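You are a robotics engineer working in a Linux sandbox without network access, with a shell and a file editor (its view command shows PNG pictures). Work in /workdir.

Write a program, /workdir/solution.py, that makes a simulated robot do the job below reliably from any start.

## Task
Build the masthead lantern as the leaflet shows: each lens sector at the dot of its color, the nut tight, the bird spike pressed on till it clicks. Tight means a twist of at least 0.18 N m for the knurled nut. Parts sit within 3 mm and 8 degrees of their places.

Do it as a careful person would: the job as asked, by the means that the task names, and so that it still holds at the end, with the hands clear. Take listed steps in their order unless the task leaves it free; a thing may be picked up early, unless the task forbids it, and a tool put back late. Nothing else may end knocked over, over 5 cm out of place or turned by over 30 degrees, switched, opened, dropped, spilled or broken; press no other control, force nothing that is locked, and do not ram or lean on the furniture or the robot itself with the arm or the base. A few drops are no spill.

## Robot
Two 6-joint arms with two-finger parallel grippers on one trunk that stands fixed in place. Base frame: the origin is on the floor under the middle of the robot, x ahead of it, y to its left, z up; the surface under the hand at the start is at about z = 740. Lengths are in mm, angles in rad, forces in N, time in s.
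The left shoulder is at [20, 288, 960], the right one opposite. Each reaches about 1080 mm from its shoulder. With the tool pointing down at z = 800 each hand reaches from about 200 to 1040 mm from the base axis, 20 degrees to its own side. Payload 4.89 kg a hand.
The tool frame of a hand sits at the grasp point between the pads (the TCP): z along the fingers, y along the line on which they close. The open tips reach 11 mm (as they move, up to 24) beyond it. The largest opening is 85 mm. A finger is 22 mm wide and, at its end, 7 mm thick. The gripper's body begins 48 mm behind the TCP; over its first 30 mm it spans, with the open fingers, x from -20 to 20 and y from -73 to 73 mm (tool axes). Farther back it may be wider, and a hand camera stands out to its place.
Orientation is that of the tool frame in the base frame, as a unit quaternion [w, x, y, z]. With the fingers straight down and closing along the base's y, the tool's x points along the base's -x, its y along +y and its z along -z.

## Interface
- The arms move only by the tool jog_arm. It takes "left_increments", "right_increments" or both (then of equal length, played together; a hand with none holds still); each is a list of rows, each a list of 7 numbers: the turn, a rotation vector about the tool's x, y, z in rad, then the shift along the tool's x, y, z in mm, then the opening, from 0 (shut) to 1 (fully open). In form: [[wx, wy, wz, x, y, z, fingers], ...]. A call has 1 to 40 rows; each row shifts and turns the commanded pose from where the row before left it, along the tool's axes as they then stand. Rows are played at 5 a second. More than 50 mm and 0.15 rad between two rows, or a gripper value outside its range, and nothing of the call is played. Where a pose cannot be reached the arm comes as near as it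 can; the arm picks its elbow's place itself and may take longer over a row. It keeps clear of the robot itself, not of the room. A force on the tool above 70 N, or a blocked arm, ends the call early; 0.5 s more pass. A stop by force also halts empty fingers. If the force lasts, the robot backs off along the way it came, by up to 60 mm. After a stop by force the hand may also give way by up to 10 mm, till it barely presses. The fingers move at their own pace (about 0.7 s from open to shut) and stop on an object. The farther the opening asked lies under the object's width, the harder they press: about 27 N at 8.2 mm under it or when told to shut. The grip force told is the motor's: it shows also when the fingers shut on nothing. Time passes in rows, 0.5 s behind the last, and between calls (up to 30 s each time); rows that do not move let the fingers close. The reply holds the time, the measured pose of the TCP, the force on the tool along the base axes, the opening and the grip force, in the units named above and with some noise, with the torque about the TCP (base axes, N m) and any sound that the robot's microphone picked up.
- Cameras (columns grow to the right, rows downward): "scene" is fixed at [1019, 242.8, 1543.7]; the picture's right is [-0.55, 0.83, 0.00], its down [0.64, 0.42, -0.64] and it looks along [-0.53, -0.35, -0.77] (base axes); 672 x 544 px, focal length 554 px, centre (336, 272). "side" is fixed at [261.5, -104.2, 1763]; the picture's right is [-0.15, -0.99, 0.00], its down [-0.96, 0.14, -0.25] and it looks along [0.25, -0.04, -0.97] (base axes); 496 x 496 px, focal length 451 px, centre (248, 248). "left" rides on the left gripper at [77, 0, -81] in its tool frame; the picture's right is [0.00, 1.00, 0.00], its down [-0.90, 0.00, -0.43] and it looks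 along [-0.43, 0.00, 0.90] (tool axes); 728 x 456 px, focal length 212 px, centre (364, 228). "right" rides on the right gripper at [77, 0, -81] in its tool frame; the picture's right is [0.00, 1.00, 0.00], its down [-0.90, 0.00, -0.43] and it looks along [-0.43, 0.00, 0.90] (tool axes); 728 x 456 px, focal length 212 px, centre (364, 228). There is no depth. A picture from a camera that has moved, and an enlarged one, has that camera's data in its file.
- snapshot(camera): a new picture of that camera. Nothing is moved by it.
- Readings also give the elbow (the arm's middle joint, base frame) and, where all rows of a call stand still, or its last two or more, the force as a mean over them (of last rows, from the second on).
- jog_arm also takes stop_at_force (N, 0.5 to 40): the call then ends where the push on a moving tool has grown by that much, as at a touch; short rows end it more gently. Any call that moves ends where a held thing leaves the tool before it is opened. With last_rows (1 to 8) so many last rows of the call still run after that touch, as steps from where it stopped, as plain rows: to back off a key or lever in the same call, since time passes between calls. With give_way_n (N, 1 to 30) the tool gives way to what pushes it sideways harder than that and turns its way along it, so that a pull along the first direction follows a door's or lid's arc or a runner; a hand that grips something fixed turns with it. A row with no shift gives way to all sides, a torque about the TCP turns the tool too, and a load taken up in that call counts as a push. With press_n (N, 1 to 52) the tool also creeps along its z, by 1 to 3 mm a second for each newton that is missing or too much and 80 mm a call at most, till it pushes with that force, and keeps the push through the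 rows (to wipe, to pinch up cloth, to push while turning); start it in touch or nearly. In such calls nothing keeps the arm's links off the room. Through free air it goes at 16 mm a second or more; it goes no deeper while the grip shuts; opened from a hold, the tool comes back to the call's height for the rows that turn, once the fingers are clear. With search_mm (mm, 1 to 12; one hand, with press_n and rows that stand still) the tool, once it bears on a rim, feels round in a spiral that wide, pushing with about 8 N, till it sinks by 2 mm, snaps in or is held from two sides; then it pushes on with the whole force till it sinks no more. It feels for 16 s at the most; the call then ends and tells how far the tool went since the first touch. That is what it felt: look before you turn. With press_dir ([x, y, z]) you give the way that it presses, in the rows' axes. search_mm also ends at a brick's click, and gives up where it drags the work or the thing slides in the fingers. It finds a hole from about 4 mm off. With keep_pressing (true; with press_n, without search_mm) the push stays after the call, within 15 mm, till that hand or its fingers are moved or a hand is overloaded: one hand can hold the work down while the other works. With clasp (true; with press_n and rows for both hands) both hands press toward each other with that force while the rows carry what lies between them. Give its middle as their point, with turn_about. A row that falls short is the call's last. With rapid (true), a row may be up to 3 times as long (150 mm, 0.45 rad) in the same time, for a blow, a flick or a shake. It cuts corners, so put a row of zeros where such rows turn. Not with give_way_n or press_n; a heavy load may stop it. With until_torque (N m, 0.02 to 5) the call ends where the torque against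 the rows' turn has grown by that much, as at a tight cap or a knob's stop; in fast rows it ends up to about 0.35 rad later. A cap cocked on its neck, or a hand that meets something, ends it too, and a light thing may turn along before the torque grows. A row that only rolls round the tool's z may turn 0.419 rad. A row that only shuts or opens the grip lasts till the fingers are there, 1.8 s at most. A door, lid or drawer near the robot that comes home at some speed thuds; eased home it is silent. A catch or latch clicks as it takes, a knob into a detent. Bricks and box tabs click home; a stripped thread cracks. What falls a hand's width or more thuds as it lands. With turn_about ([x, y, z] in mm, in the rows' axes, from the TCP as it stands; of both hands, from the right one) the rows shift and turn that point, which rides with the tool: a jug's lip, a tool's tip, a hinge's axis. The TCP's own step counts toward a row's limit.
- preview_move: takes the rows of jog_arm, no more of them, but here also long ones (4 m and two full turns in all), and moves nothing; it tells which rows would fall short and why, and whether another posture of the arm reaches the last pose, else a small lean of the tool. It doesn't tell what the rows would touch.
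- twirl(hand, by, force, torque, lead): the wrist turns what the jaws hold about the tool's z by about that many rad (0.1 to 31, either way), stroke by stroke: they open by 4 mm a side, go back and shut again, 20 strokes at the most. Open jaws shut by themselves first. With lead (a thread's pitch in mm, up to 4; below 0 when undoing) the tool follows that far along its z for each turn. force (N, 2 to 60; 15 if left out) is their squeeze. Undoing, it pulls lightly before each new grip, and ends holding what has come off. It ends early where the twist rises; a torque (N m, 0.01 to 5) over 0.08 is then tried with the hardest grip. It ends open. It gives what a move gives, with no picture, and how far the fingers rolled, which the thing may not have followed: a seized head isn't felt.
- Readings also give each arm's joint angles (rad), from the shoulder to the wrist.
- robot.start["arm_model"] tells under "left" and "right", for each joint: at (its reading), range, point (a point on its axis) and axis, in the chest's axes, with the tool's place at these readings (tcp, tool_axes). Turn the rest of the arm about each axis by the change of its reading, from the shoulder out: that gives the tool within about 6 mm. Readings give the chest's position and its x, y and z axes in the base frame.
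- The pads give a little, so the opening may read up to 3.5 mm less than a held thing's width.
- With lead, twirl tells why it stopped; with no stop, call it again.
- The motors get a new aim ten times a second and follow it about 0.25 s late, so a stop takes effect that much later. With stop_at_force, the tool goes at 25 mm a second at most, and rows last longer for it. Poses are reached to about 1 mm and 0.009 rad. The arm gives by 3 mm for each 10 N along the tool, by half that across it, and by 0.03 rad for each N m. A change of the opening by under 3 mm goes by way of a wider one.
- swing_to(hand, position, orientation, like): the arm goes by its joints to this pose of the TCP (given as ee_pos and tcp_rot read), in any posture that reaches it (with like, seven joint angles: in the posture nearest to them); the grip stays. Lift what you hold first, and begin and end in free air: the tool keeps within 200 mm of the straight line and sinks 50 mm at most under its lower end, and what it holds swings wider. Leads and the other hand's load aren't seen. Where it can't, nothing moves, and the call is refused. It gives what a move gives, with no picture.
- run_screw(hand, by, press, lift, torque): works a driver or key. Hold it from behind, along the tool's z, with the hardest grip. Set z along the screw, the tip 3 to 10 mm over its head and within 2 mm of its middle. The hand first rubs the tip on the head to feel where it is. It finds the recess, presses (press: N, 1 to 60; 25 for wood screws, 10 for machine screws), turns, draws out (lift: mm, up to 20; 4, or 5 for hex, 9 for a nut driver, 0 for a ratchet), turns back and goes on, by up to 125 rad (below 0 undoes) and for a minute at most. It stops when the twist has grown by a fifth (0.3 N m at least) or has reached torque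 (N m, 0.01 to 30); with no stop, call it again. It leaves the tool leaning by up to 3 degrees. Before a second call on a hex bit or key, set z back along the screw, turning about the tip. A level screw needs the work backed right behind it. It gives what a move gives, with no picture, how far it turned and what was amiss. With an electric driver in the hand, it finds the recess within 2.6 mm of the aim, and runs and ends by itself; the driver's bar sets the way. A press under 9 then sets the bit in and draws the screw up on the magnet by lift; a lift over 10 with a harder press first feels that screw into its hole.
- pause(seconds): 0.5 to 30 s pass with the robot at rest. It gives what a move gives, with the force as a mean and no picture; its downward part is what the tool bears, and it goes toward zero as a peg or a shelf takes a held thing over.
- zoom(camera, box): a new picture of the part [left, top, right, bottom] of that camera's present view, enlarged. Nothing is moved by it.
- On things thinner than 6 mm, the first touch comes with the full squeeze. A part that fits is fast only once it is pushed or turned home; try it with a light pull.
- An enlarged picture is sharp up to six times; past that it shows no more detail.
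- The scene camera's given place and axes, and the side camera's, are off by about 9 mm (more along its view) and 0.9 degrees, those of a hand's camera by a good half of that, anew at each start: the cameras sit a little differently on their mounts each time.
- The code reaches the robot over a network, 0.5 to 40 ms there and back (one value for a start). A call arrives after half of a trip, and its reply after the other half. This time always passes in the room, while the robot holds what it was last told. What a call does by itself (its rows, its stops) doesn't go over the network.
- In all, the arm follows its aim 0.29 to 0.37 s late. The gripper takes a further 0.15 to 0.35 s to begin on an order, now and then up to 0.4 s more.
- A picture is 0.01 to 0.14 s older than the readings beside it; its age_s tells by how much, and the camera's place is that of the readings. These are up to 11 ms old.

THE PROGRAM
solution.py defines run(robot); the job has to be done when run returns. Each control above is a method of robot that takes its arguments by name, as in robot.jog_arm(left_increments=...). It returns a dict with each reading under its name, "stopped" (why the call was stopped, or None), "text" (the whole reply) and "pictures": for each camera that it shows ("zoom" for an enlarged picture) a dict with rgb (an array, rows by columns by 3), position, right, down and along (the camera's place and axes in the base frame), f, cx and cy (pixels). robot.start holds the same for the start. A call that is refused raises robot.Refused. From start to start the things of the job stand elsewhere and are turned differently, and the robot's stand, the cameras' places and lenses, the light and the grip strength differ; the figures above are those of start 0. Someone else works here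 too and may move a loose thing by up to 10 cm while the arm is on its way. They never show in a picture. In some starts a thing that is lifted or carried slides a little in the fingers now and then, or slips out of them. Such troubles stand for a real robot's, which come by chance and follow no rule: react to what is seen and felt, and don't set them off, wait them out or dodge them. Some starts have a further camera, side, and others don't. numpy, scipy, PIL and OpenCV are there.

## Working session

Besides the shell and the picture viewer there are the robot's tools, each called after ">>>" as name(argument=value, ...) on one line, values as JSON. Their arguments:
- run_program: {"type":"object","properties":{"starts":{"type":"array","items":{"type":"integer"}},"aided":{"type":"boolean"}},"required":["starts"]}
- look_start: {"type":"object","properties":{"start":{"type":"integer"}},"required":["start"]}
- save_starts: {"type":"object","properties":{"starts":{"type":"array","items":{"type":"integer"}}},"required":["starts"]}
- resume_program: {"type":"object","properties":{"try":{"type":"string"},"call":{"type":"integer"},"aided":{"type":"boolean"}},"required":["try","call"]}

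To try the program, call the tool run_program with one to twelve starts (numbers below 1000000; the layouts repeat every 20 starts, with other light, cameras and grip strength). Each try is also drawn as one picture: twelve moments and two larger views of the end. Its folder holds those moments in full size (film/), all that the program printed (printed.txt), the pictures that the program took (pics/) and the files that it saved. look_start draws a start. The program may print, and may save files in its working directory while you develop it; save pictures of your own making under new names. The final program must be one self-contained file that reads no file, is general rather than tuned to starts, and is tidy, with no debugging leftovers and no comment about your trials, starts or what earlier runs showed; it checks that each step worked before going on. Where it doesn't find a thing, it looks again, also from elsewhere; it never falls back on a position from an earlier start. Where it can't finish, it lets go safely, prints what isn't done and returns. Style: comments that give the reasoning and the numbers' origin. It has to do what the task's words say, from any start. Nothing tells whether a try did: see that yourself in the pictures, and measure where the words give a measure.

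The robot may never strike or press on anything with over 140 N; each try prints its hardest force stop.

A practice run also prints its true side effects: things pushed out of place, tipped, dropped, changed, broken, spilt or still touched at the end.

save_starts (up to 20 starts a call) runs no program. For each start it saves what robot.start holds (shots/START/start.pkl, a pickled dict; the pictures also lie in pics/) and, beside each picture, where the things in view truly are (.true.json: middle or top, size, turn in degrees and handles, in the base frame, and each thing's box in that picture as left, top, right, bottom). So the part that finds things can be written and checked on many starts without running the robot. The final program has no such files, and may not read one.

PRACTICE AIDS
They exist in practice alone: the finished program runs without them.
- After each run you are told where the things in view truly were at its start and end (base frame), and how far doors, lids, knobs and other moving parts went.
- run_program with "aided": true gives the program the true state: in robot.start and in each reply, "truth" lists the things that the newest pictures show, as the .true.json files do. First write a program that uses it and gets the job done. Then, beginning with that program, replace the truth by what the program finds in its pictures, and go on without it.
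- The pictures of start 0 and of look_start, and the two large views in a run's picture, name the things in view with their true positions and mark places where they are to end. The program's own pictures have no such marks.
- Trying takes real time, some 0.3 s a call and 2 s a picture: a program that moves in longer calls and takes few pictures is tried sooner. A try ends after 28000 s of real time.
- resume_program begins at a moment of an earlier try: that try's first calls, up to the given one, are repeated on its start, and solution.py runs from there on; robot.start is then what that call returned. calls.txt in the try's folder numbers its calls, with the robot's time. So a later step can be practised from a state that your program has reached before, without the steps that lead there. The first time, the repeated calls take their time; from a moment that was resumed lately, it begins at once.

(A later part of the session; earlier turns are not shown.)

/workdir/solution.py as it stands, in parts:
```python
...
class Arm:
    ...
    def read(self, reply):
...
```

>>> run_program(starts=[13266,14287,15308,16329])

```text
start 13266: the program ran to its end; ended at 1140 s after 657 calls; force stops 0; side effects: none; picture: runs/045_start13266/film.png
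truly, at the start (base frame, mm): lantern base middle [285.0, 187.0, 807.0], turned -145.0 degrees; red lens sector middle [480.0, 213.0, 762.0], turned 24.0 degrees; green lens sector middle [447.0, -95.0, 762.0], turned -114.0 degrees; white lens sector middle [397.0, -158.0, 762.0], turned 32.0 degrees; driver module middle [414.0, 14.0, 751.0], turned 12.0 degrees; lamp core middle [499.0, 295.0, 751.0], turned -1.0 degrees; lamp core middle [309.0, 89.0, 751.0], turned 28.0 degrees; middle deck middle [343.0, 365.0, 749.0], turned 114.0 degrees; anchor light lens middle [354.0, -50.0, 756.0], turned -100.0 degrees; lantern hood middle [575.0, 185.0, 747.0], turned 155.0 degrees; knurled nut middle [530.0, 58.0, 746.0], turned -138.0 degrees; bird spike middle [484.0, -139.0, 766.0], turned 58.0 degrees; leaflet middle [798.0, 205.0, 873.0], turned -93.0 degrees
truly, at the end (base frame, mm): lantern base middle [285.0, 188.0, 807.0], turned -145.0 degrees; red lens sector middle [265.0, 188.0, 778.0], turned -180.0 degrees; green lens sector middle [293.0, 206.0, 778.0], turned 68.0 degrees; white lens sector middle [295.0, 173.0, 778.0], turned -56.0 degrees; driver module middle [285.0, 188.0, 761.0], turned 37.0 degrees; lamp core middle [285.0, 188.0, 783.0], turned -1.0 degrees; lamp core middle [285.0, 188.0, 825.0], turned 19.0 degrees; middle deck middle [285.0, 188.0, 804.0], turned 109.0 degrees; anchor light lens middle [285.0, 187.0, 825.0], turned -80.0 degrees; lantern hood middle [285.0, 188.0, 844.0], turned 169.0 degrees; knurled nut middle [285.0, 188.0, 856.0], turned 158.0 degrees; bird spike middle [285.0, 188.0, 891.0], turned 79.0 degrees
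The lantern is built and the bird spike is on. The nut withstood 0.27 N m.

start 14287: the program ran to its end; ended at 703 s after 418 calls; force stops 0; side effects: none; picture: runs/045_start14287/film.png
truly, at the start (base frame, mm): lantern base middle [484.0, -179.0, 807.0], turned 33.0 degrees; red lens sector middle [405.0, 5.0, 762.0], turned 81.0 degrees; green lens sector middle [357.0, -140.0, 762.0], turned 16.0 degrees; white lens sector middle [464.0, -335.0, 762.0], turned 177.0 degrees; driver module middle [412.0, -77.0, 751.0], turned -65.0 degrees; lamp core middle [339.0, -83.0, 751.0], turned 153.0 degrees; lamp core middle [339.0, -189.0, 751.0], turned -88.0 degrees; middle deck middle [501.0, 14.0, 749.0], turned 146.0 degrees; anchor light lens middle [521.0, -348.0, 756.0], turned -97.0 degrees; lantern hood middle [425.0, 124.0, 747.0], turned 95.0 degrees; knurled nut middle [600.0, -285.0, 746.0], turned 125.0 degrees; bird spike middle [594.0, -349.0, 766.0], turned 26.0 degrees; leaflet middle [831.0, -178.0, 873.0], turned -95.0 degrees
truly, at the end (base frame, mm): lantern base middle [485.0, -180.0, 807.0], turned 31.0 degrees; red lens sector middle [505.0, -181.0, 778.0], turned -4.0 degrees; green lens sector middle [477.0, -198.0, 778.0], turned -115.0 degrees; white lens sector middle [476.0, -164.0, 778.0], turned 121.0 degrees; driver module middle [485.0, -180.0, 761.0], turned -86.0 degrees; lamp core middle [485.0, -180.0, 783.0], turned 64.0 degrees; lamp core middle [485.0, -180.0, 825.0], turned -102.0 degrees; middle deck middle [485.0, -180.0, 804.0], turned 125.0 degrees; anchor light lens middle [485.0, -179.0, 825.0], turned -79.0 degrees; lantern hood middle [485.0, -180.0, 844.0], turned 59.0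 degrees; knurled nut middle [485.0, -180.0, 856.0], turned 102.0 degrees; bird spike middle [485.0, -180.0, 891.0], turned 47.0 degrees
The lantern is built and the bird spike is on. The nut withstood 0.27 N m.

start 15308: the program ran to its end; ended at 730 s after 415 calls; force stops 0; side effects: none; picture: runs/045_start15308/film.png
truly, at the start (base frame, mm): lantern base middle [508.0, 44.0, 807.0], turned -27.0 degrees; red lens sector middle [371.0, 137.0, 762.0], turned 88.0 degrees; green lens sector middle [291.0, -77.0, 762.0], turned 139.0 degrees; white lens sector middle [292.0, -136.0, 762.0], turned -78.0 degrees; driver module middle [474.0, 152.0, 751.0], turned -130.0 degrees; lamp core middle [247.0, 214.0, 751.0], turned 174.0 degrees; lamp core middle [260.0, 7.0, 751.0], turned 7.0 degrees; middle deck middle [235.0, 120.0, 749.0], turned 9.0 degrees; anchor light lens middle [446.0, -148.0, 756.0], turned 47.0 degrees; lantern hood middle [495.0, 395.0, 747.0], turned 139.0 degrees; knurled nut middle [602.0, -137.0, 746.0], turned 143.0 degrees; bird spike middle [379.0, -126.0, 766.0], turned 172.0 degrees; leaflet middle [744.0, 131.0, 873.0], turned -86.0 degrees
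truly, at the end (base frame, mm): lantern base middle [508.0, 42.0, 807.0], turned -29.0 degrees; red lens sector middle [517.0, 25.0, 778.0], turned -62.0 degrees; green lens sector middle [488.0, 41.0, 778.0], turned -175.0 degrees; white lens sector middle [516.0, 58.0, 778.0], turned 62.0 degrees; driver module middle [508.0, 42.0, 761.0], turned -152.0 degrees; lamp core middle [508.0, 42.0, 783.0], turned 139.0 degrees; lamp core middle [508.0, 42.0, 825.0], turned -10.0 degrees; middle deck middle [508.0, 43.0, 804.0], turned -14.0 degrees; anchor light lens middle [508.0, 43.0, 825.0], turned 59.0 degrees; lantern hood middle [508.0, 42.0, 844.0], turned 95.0 degrees; knurled nut middle [508.0, 42.0, 856.0], turned 61.0 degrees; bird spike middle [508.0, 42.0, 891.0], turned -178.0 degrees
The lantern is built and the bird spike is on. The nut withstood 0.27 N m.

start 16329: the program ran to its end; ended at 741 s after 444 calls; force stops 0; side effects: none; picture: runs/045_start16329/film.png
truly, at the start (base frame, mm): lantern base middle [538.0, -13.0, 807.0], turned -105.0 degrees; red lens sector middle [405.0, 169.0, 762.0], turned 107.0 degrees; green lens sector middle [371.0, -224.0, 762.0], turned 85.0 degrees; white lens sector middle [449.0, -248.0, 762.0], turned -139.0 degrees; driver module middle [659.0, -2.0, 751.0], turned -69.0 degrees; lamp core middle [459.0, 88.0, 751.0], turned 125.0 degrees; lamp core middle [387.0, 60.0, 751.0], turned -5.0 degrees; middle deck middle [582.0, 255.0, 749.0], turned -121.0 degrees; anchor light lens middle [458.0, -159.0, 756.0], turned -155.0 degrees; lantern hood middle [562.0, 102.0, 747.0], turned -10.0 degrees; knurled nut middle [537.0, -123.0, 746.0], turned -49.0 degrees; bird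 spike middle [650.0, -90.0, 766.0], turned -78.0 degrees; leaflet middle [848.0, -41.0, 873.0], turned -92.0 degrees
truly, at the end (base frame, mm): lantern base middle [541.0, -19.0, 807.0], turned -110.0 degrees; red lens sector middle [525.0, -31.0, 778.0], turned -144.0 degrees; green lens sector middle [536.0, 0.0, 778.0], turned 104.0 degrees; white lens sector middle [558.0, -26.0, 778.0], turned -20.0 degrees; driver module middle [541.0, -19.0, 761.0], turned -77.0 degrees; lamp core middle [541.0, -19.0, 825.0], turned 107.0 degrees; lamp core middle [541.0, -19.0, 783.0], turned -24.0 degrees; middle deck middle [541.0, -19.0, 804.0], turned -142.0 degrees; anchor light lens middle [541.0, -19.0, 825.0], turned -150.0 degrees; lantern hood middle [540.0, -19.0, 844.0], turned -23.0 degrees; knurled nut middle [541.0, -19.0, 856.0], turned -149.0 degrees; bird spike middle [541.0, -19.0, 891.0], turned -68.0 degrees
The lantern is built and the bird spike is on. The nut withstood 0.31 N m.
```

```bash
cd /workdir; cmp solution.py dev/final_v3.py && cmp solution.py runs/045_start13266/solution.py && echo "solution.py is the file that ran"; cat > dev/t_end.py <<'EOF'
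import cv2,glob,numpy as np
ims=[]
for d in sorted(glob.glob('/workdir/runs/04[35]_*'),key=lambda p:(p.split('/')[-1][:3],int(p.split('start')[-1]))):
    f=sorted(glob.glob(d+'/pics/*_zoom.png'),key=lambda p:int(p.split('/')[-1].split('_')[0]))[-1]
    im=cv2.imread(f);im=((im/255.)**.65*255).astype('u1');im=cv2.resize(im,(400,250));cv2.putText(im,d.split('start')[-1],(3,18),0,.6,(0,255,255),2);ims.append(im)
    print(d.split('/')[-1],open(d+'/printed.txt').read().replace('\n',' | '))
ims+=[ims[0]*0]*(-len(ims)%4)
cv2.imwrite('/workdir/v/a.png',np.vstack([np.hstack(ims[i:i+4]) for i in range(0,len(ims),4)]))
# true end states: base (x, y, yaw), then red, green, white (x, y, yaw)
E={7140:[(440,-132,-126),(422,-139,-160),(441,-112,88),(456,-142,-34)],8161:[(554,108,-68),(551,88,-101),(538,118,146),(571,114,22)],
9182:[(455,-190,159),(444,-174,124),(474,-186,13),(449,-207,-109)],10203:[(571,152,176),(556,164,143),(589,162,28),(571,135,-94)],
11224:[(349,0,-23),(360,-16,-57),(330,-3,-170),(357,17,67)],12245:[(508,-66,-13),(522,-81,-47),(490,-74,-158),(513,-49,76)],
13266:[(285,188,-145),(265,188,-180),(293,206,68),(295,173,-56)],14287:[(485,-180,31),(505,-181,-4),(477,-198,-115),(476,-164,121)],
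15308:[(508,42,-29),(517,25,-62),(488,41,-175),(516,58,62)],16329:[(541,-19,-110),(525,-31,-144),(536,0,104),(558,-26,-20)]}
for n,(b,*S) in E.items():
    out=[]
    for (x,y,a),dot,r in zip(S,(-33.75,-146.25,90),(19.8,19.8,17.9)):
        t=np.radians(b[2]+dot);out.append(f"{np.hypot(x-b[0]-r*np.cos(t),y-b[1]-r*np.sin(t)):.1f}mm {(a-b[2]-dot+180)%360-180:+.0f}deg")
    print(n,out)
EOF
python dev/t_end.py
```

```text
solution.py is the file that ran
043_start7140 The lantern is built and the bird spike is on. The nut withstood 0.27 N m. | 
043_start8161 The lantern is built and the bird spike is on. The nut withstood 0.21 N m. | 
043_start9182 The lantern is built and the bird spike is on. The nut withstood 0.27 N m. | 
043_start10203 The lantern is built and the bird spike is on. The nut withstood 0.31 N m. | 
043_start11224 The knurled nut slipped from the fingers. | The lantern is built and the bird spike is on. The nut withstood 0.04 N m. | Not done: the nut is not tight enough, as the pads slide round it. | 
043_start12245 The lantern is built and the bird spike is on. The nut withstood 0.26 N m. | 
045_start13266 The lantern is built and the bird spike is on. The nut withstood 0.27 N m. | 
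045_start14287 The lantern is built and the bird spike is on. The nut withstood 0.27 N m. | 
045_start15308 The lantern is built and the bird spike is on. The nut withstood 0.27 N m. | 
045_start16329 The lantern is built and the bird spike is on. The nut withstood 0.31 N m. | 
7140 ['0.6mm -0deg', '0.3mm +0deg', '1.6mm +2deg']
8161 ['1.2mm +1deg', '1.2mm +0deg', '0.8mm +0deg']
9182 ['0.5mm -1deg', '0.5mm +0deg', '0.5mm +2deg']
10203 ['0.7mm +1deg', '0.8mm -2deg', '1.5mm +0deg']
11224 ['0.6mm -0deg', '0.8mm -1deg', '1.1mm +0deg']
12245 ['0.7mm -0deg', '1.1mm +1deg', '1.1mm -1deg']
13266 ['0.5mm -1deg', '0.9mm -1deg', '0.4mm -1deg']
14287 ['0.2mm -1deg', '0.5mm +0deg', '0.7mm +0deg']
15308 ['0.6mm +1deg', '0.7mm +0deg', '0.8mm +1deg']
16329 ['0.3mm -0deg', '0.4mm +0deg', '0.9mm +0deg']
```

View /workdir/v/a.png

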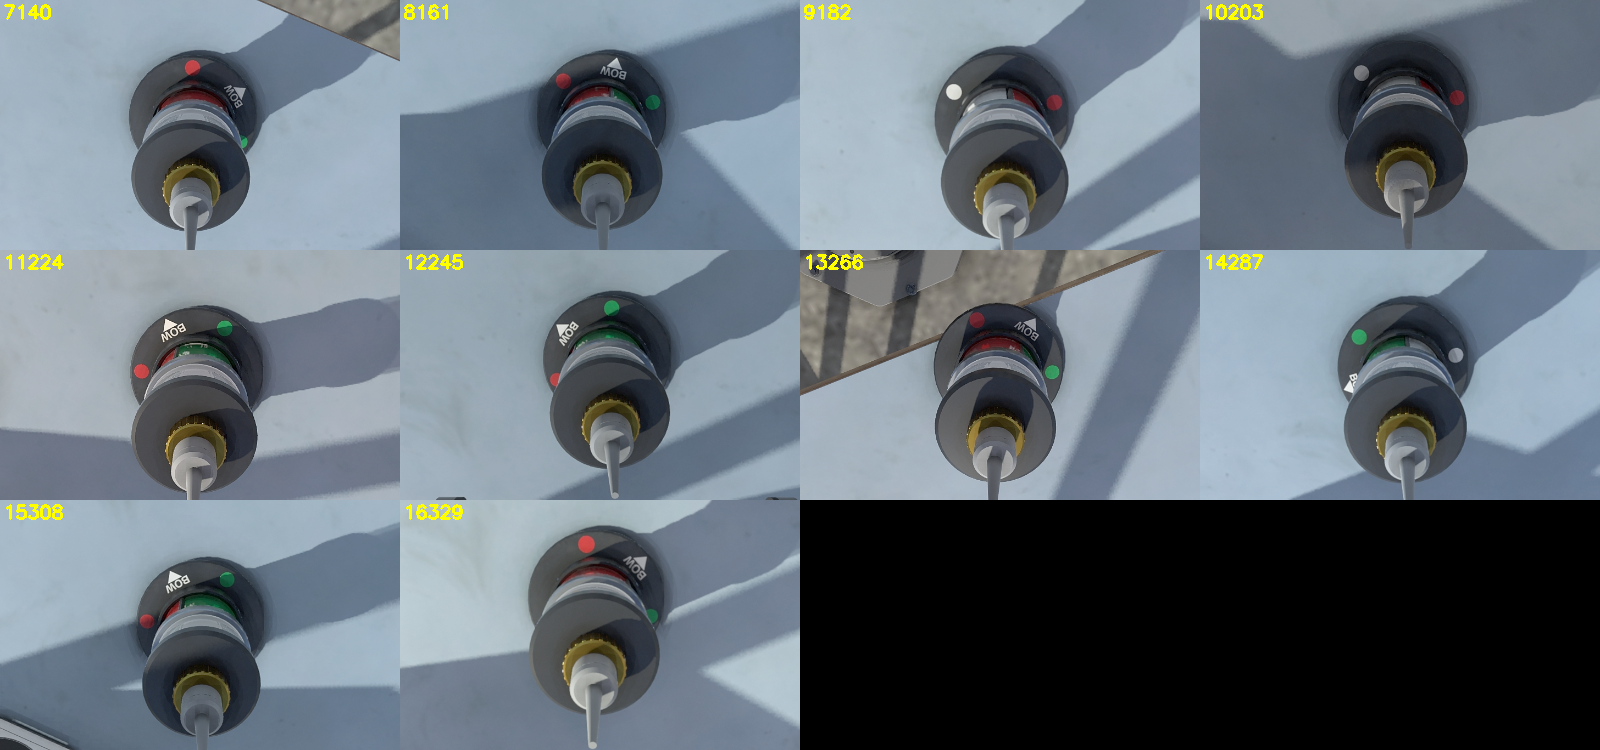

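View /workdir/runs/045_start13266/film.png

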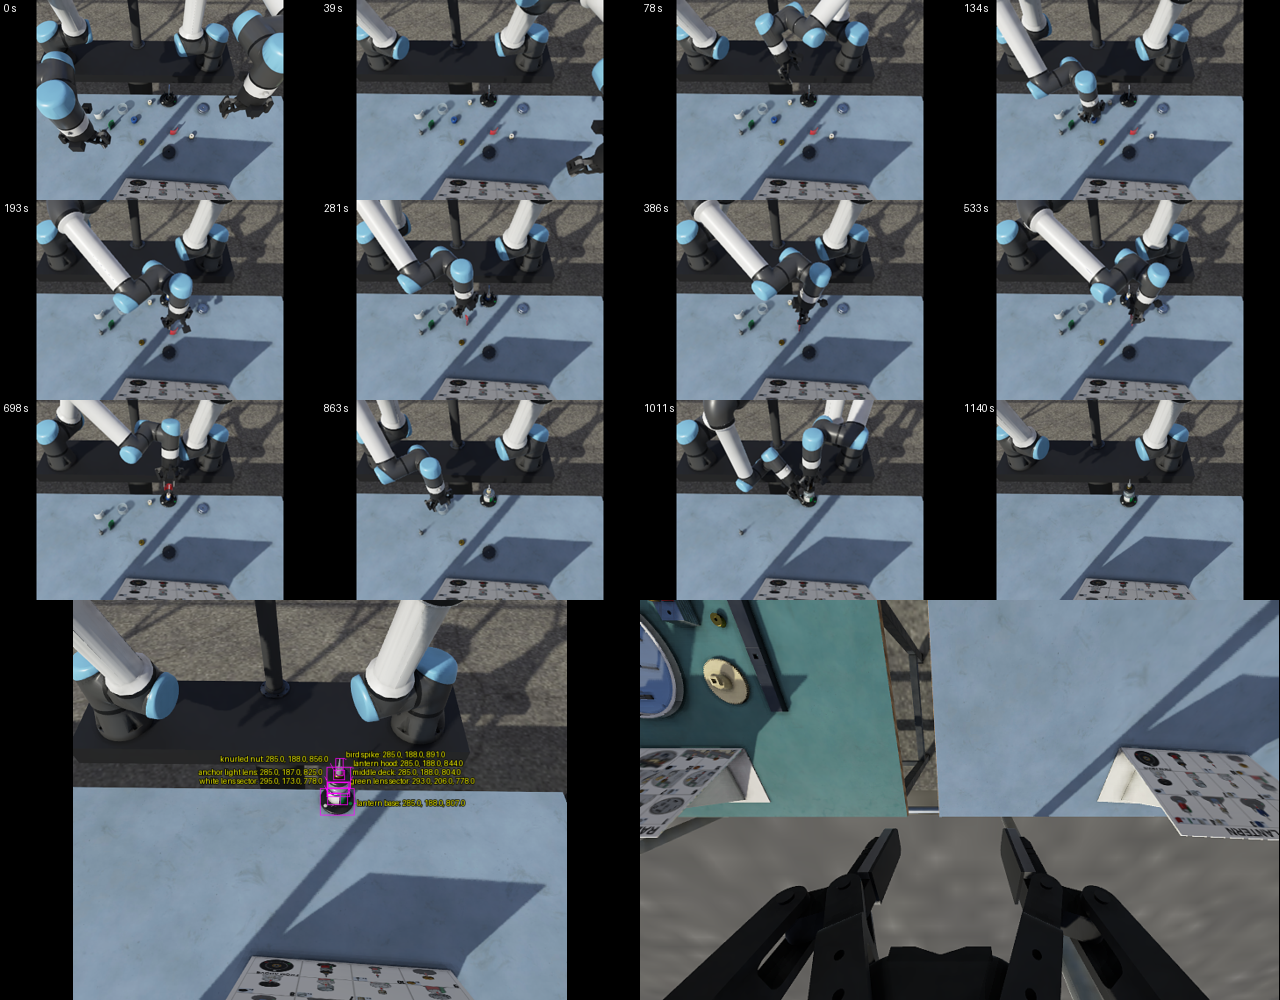

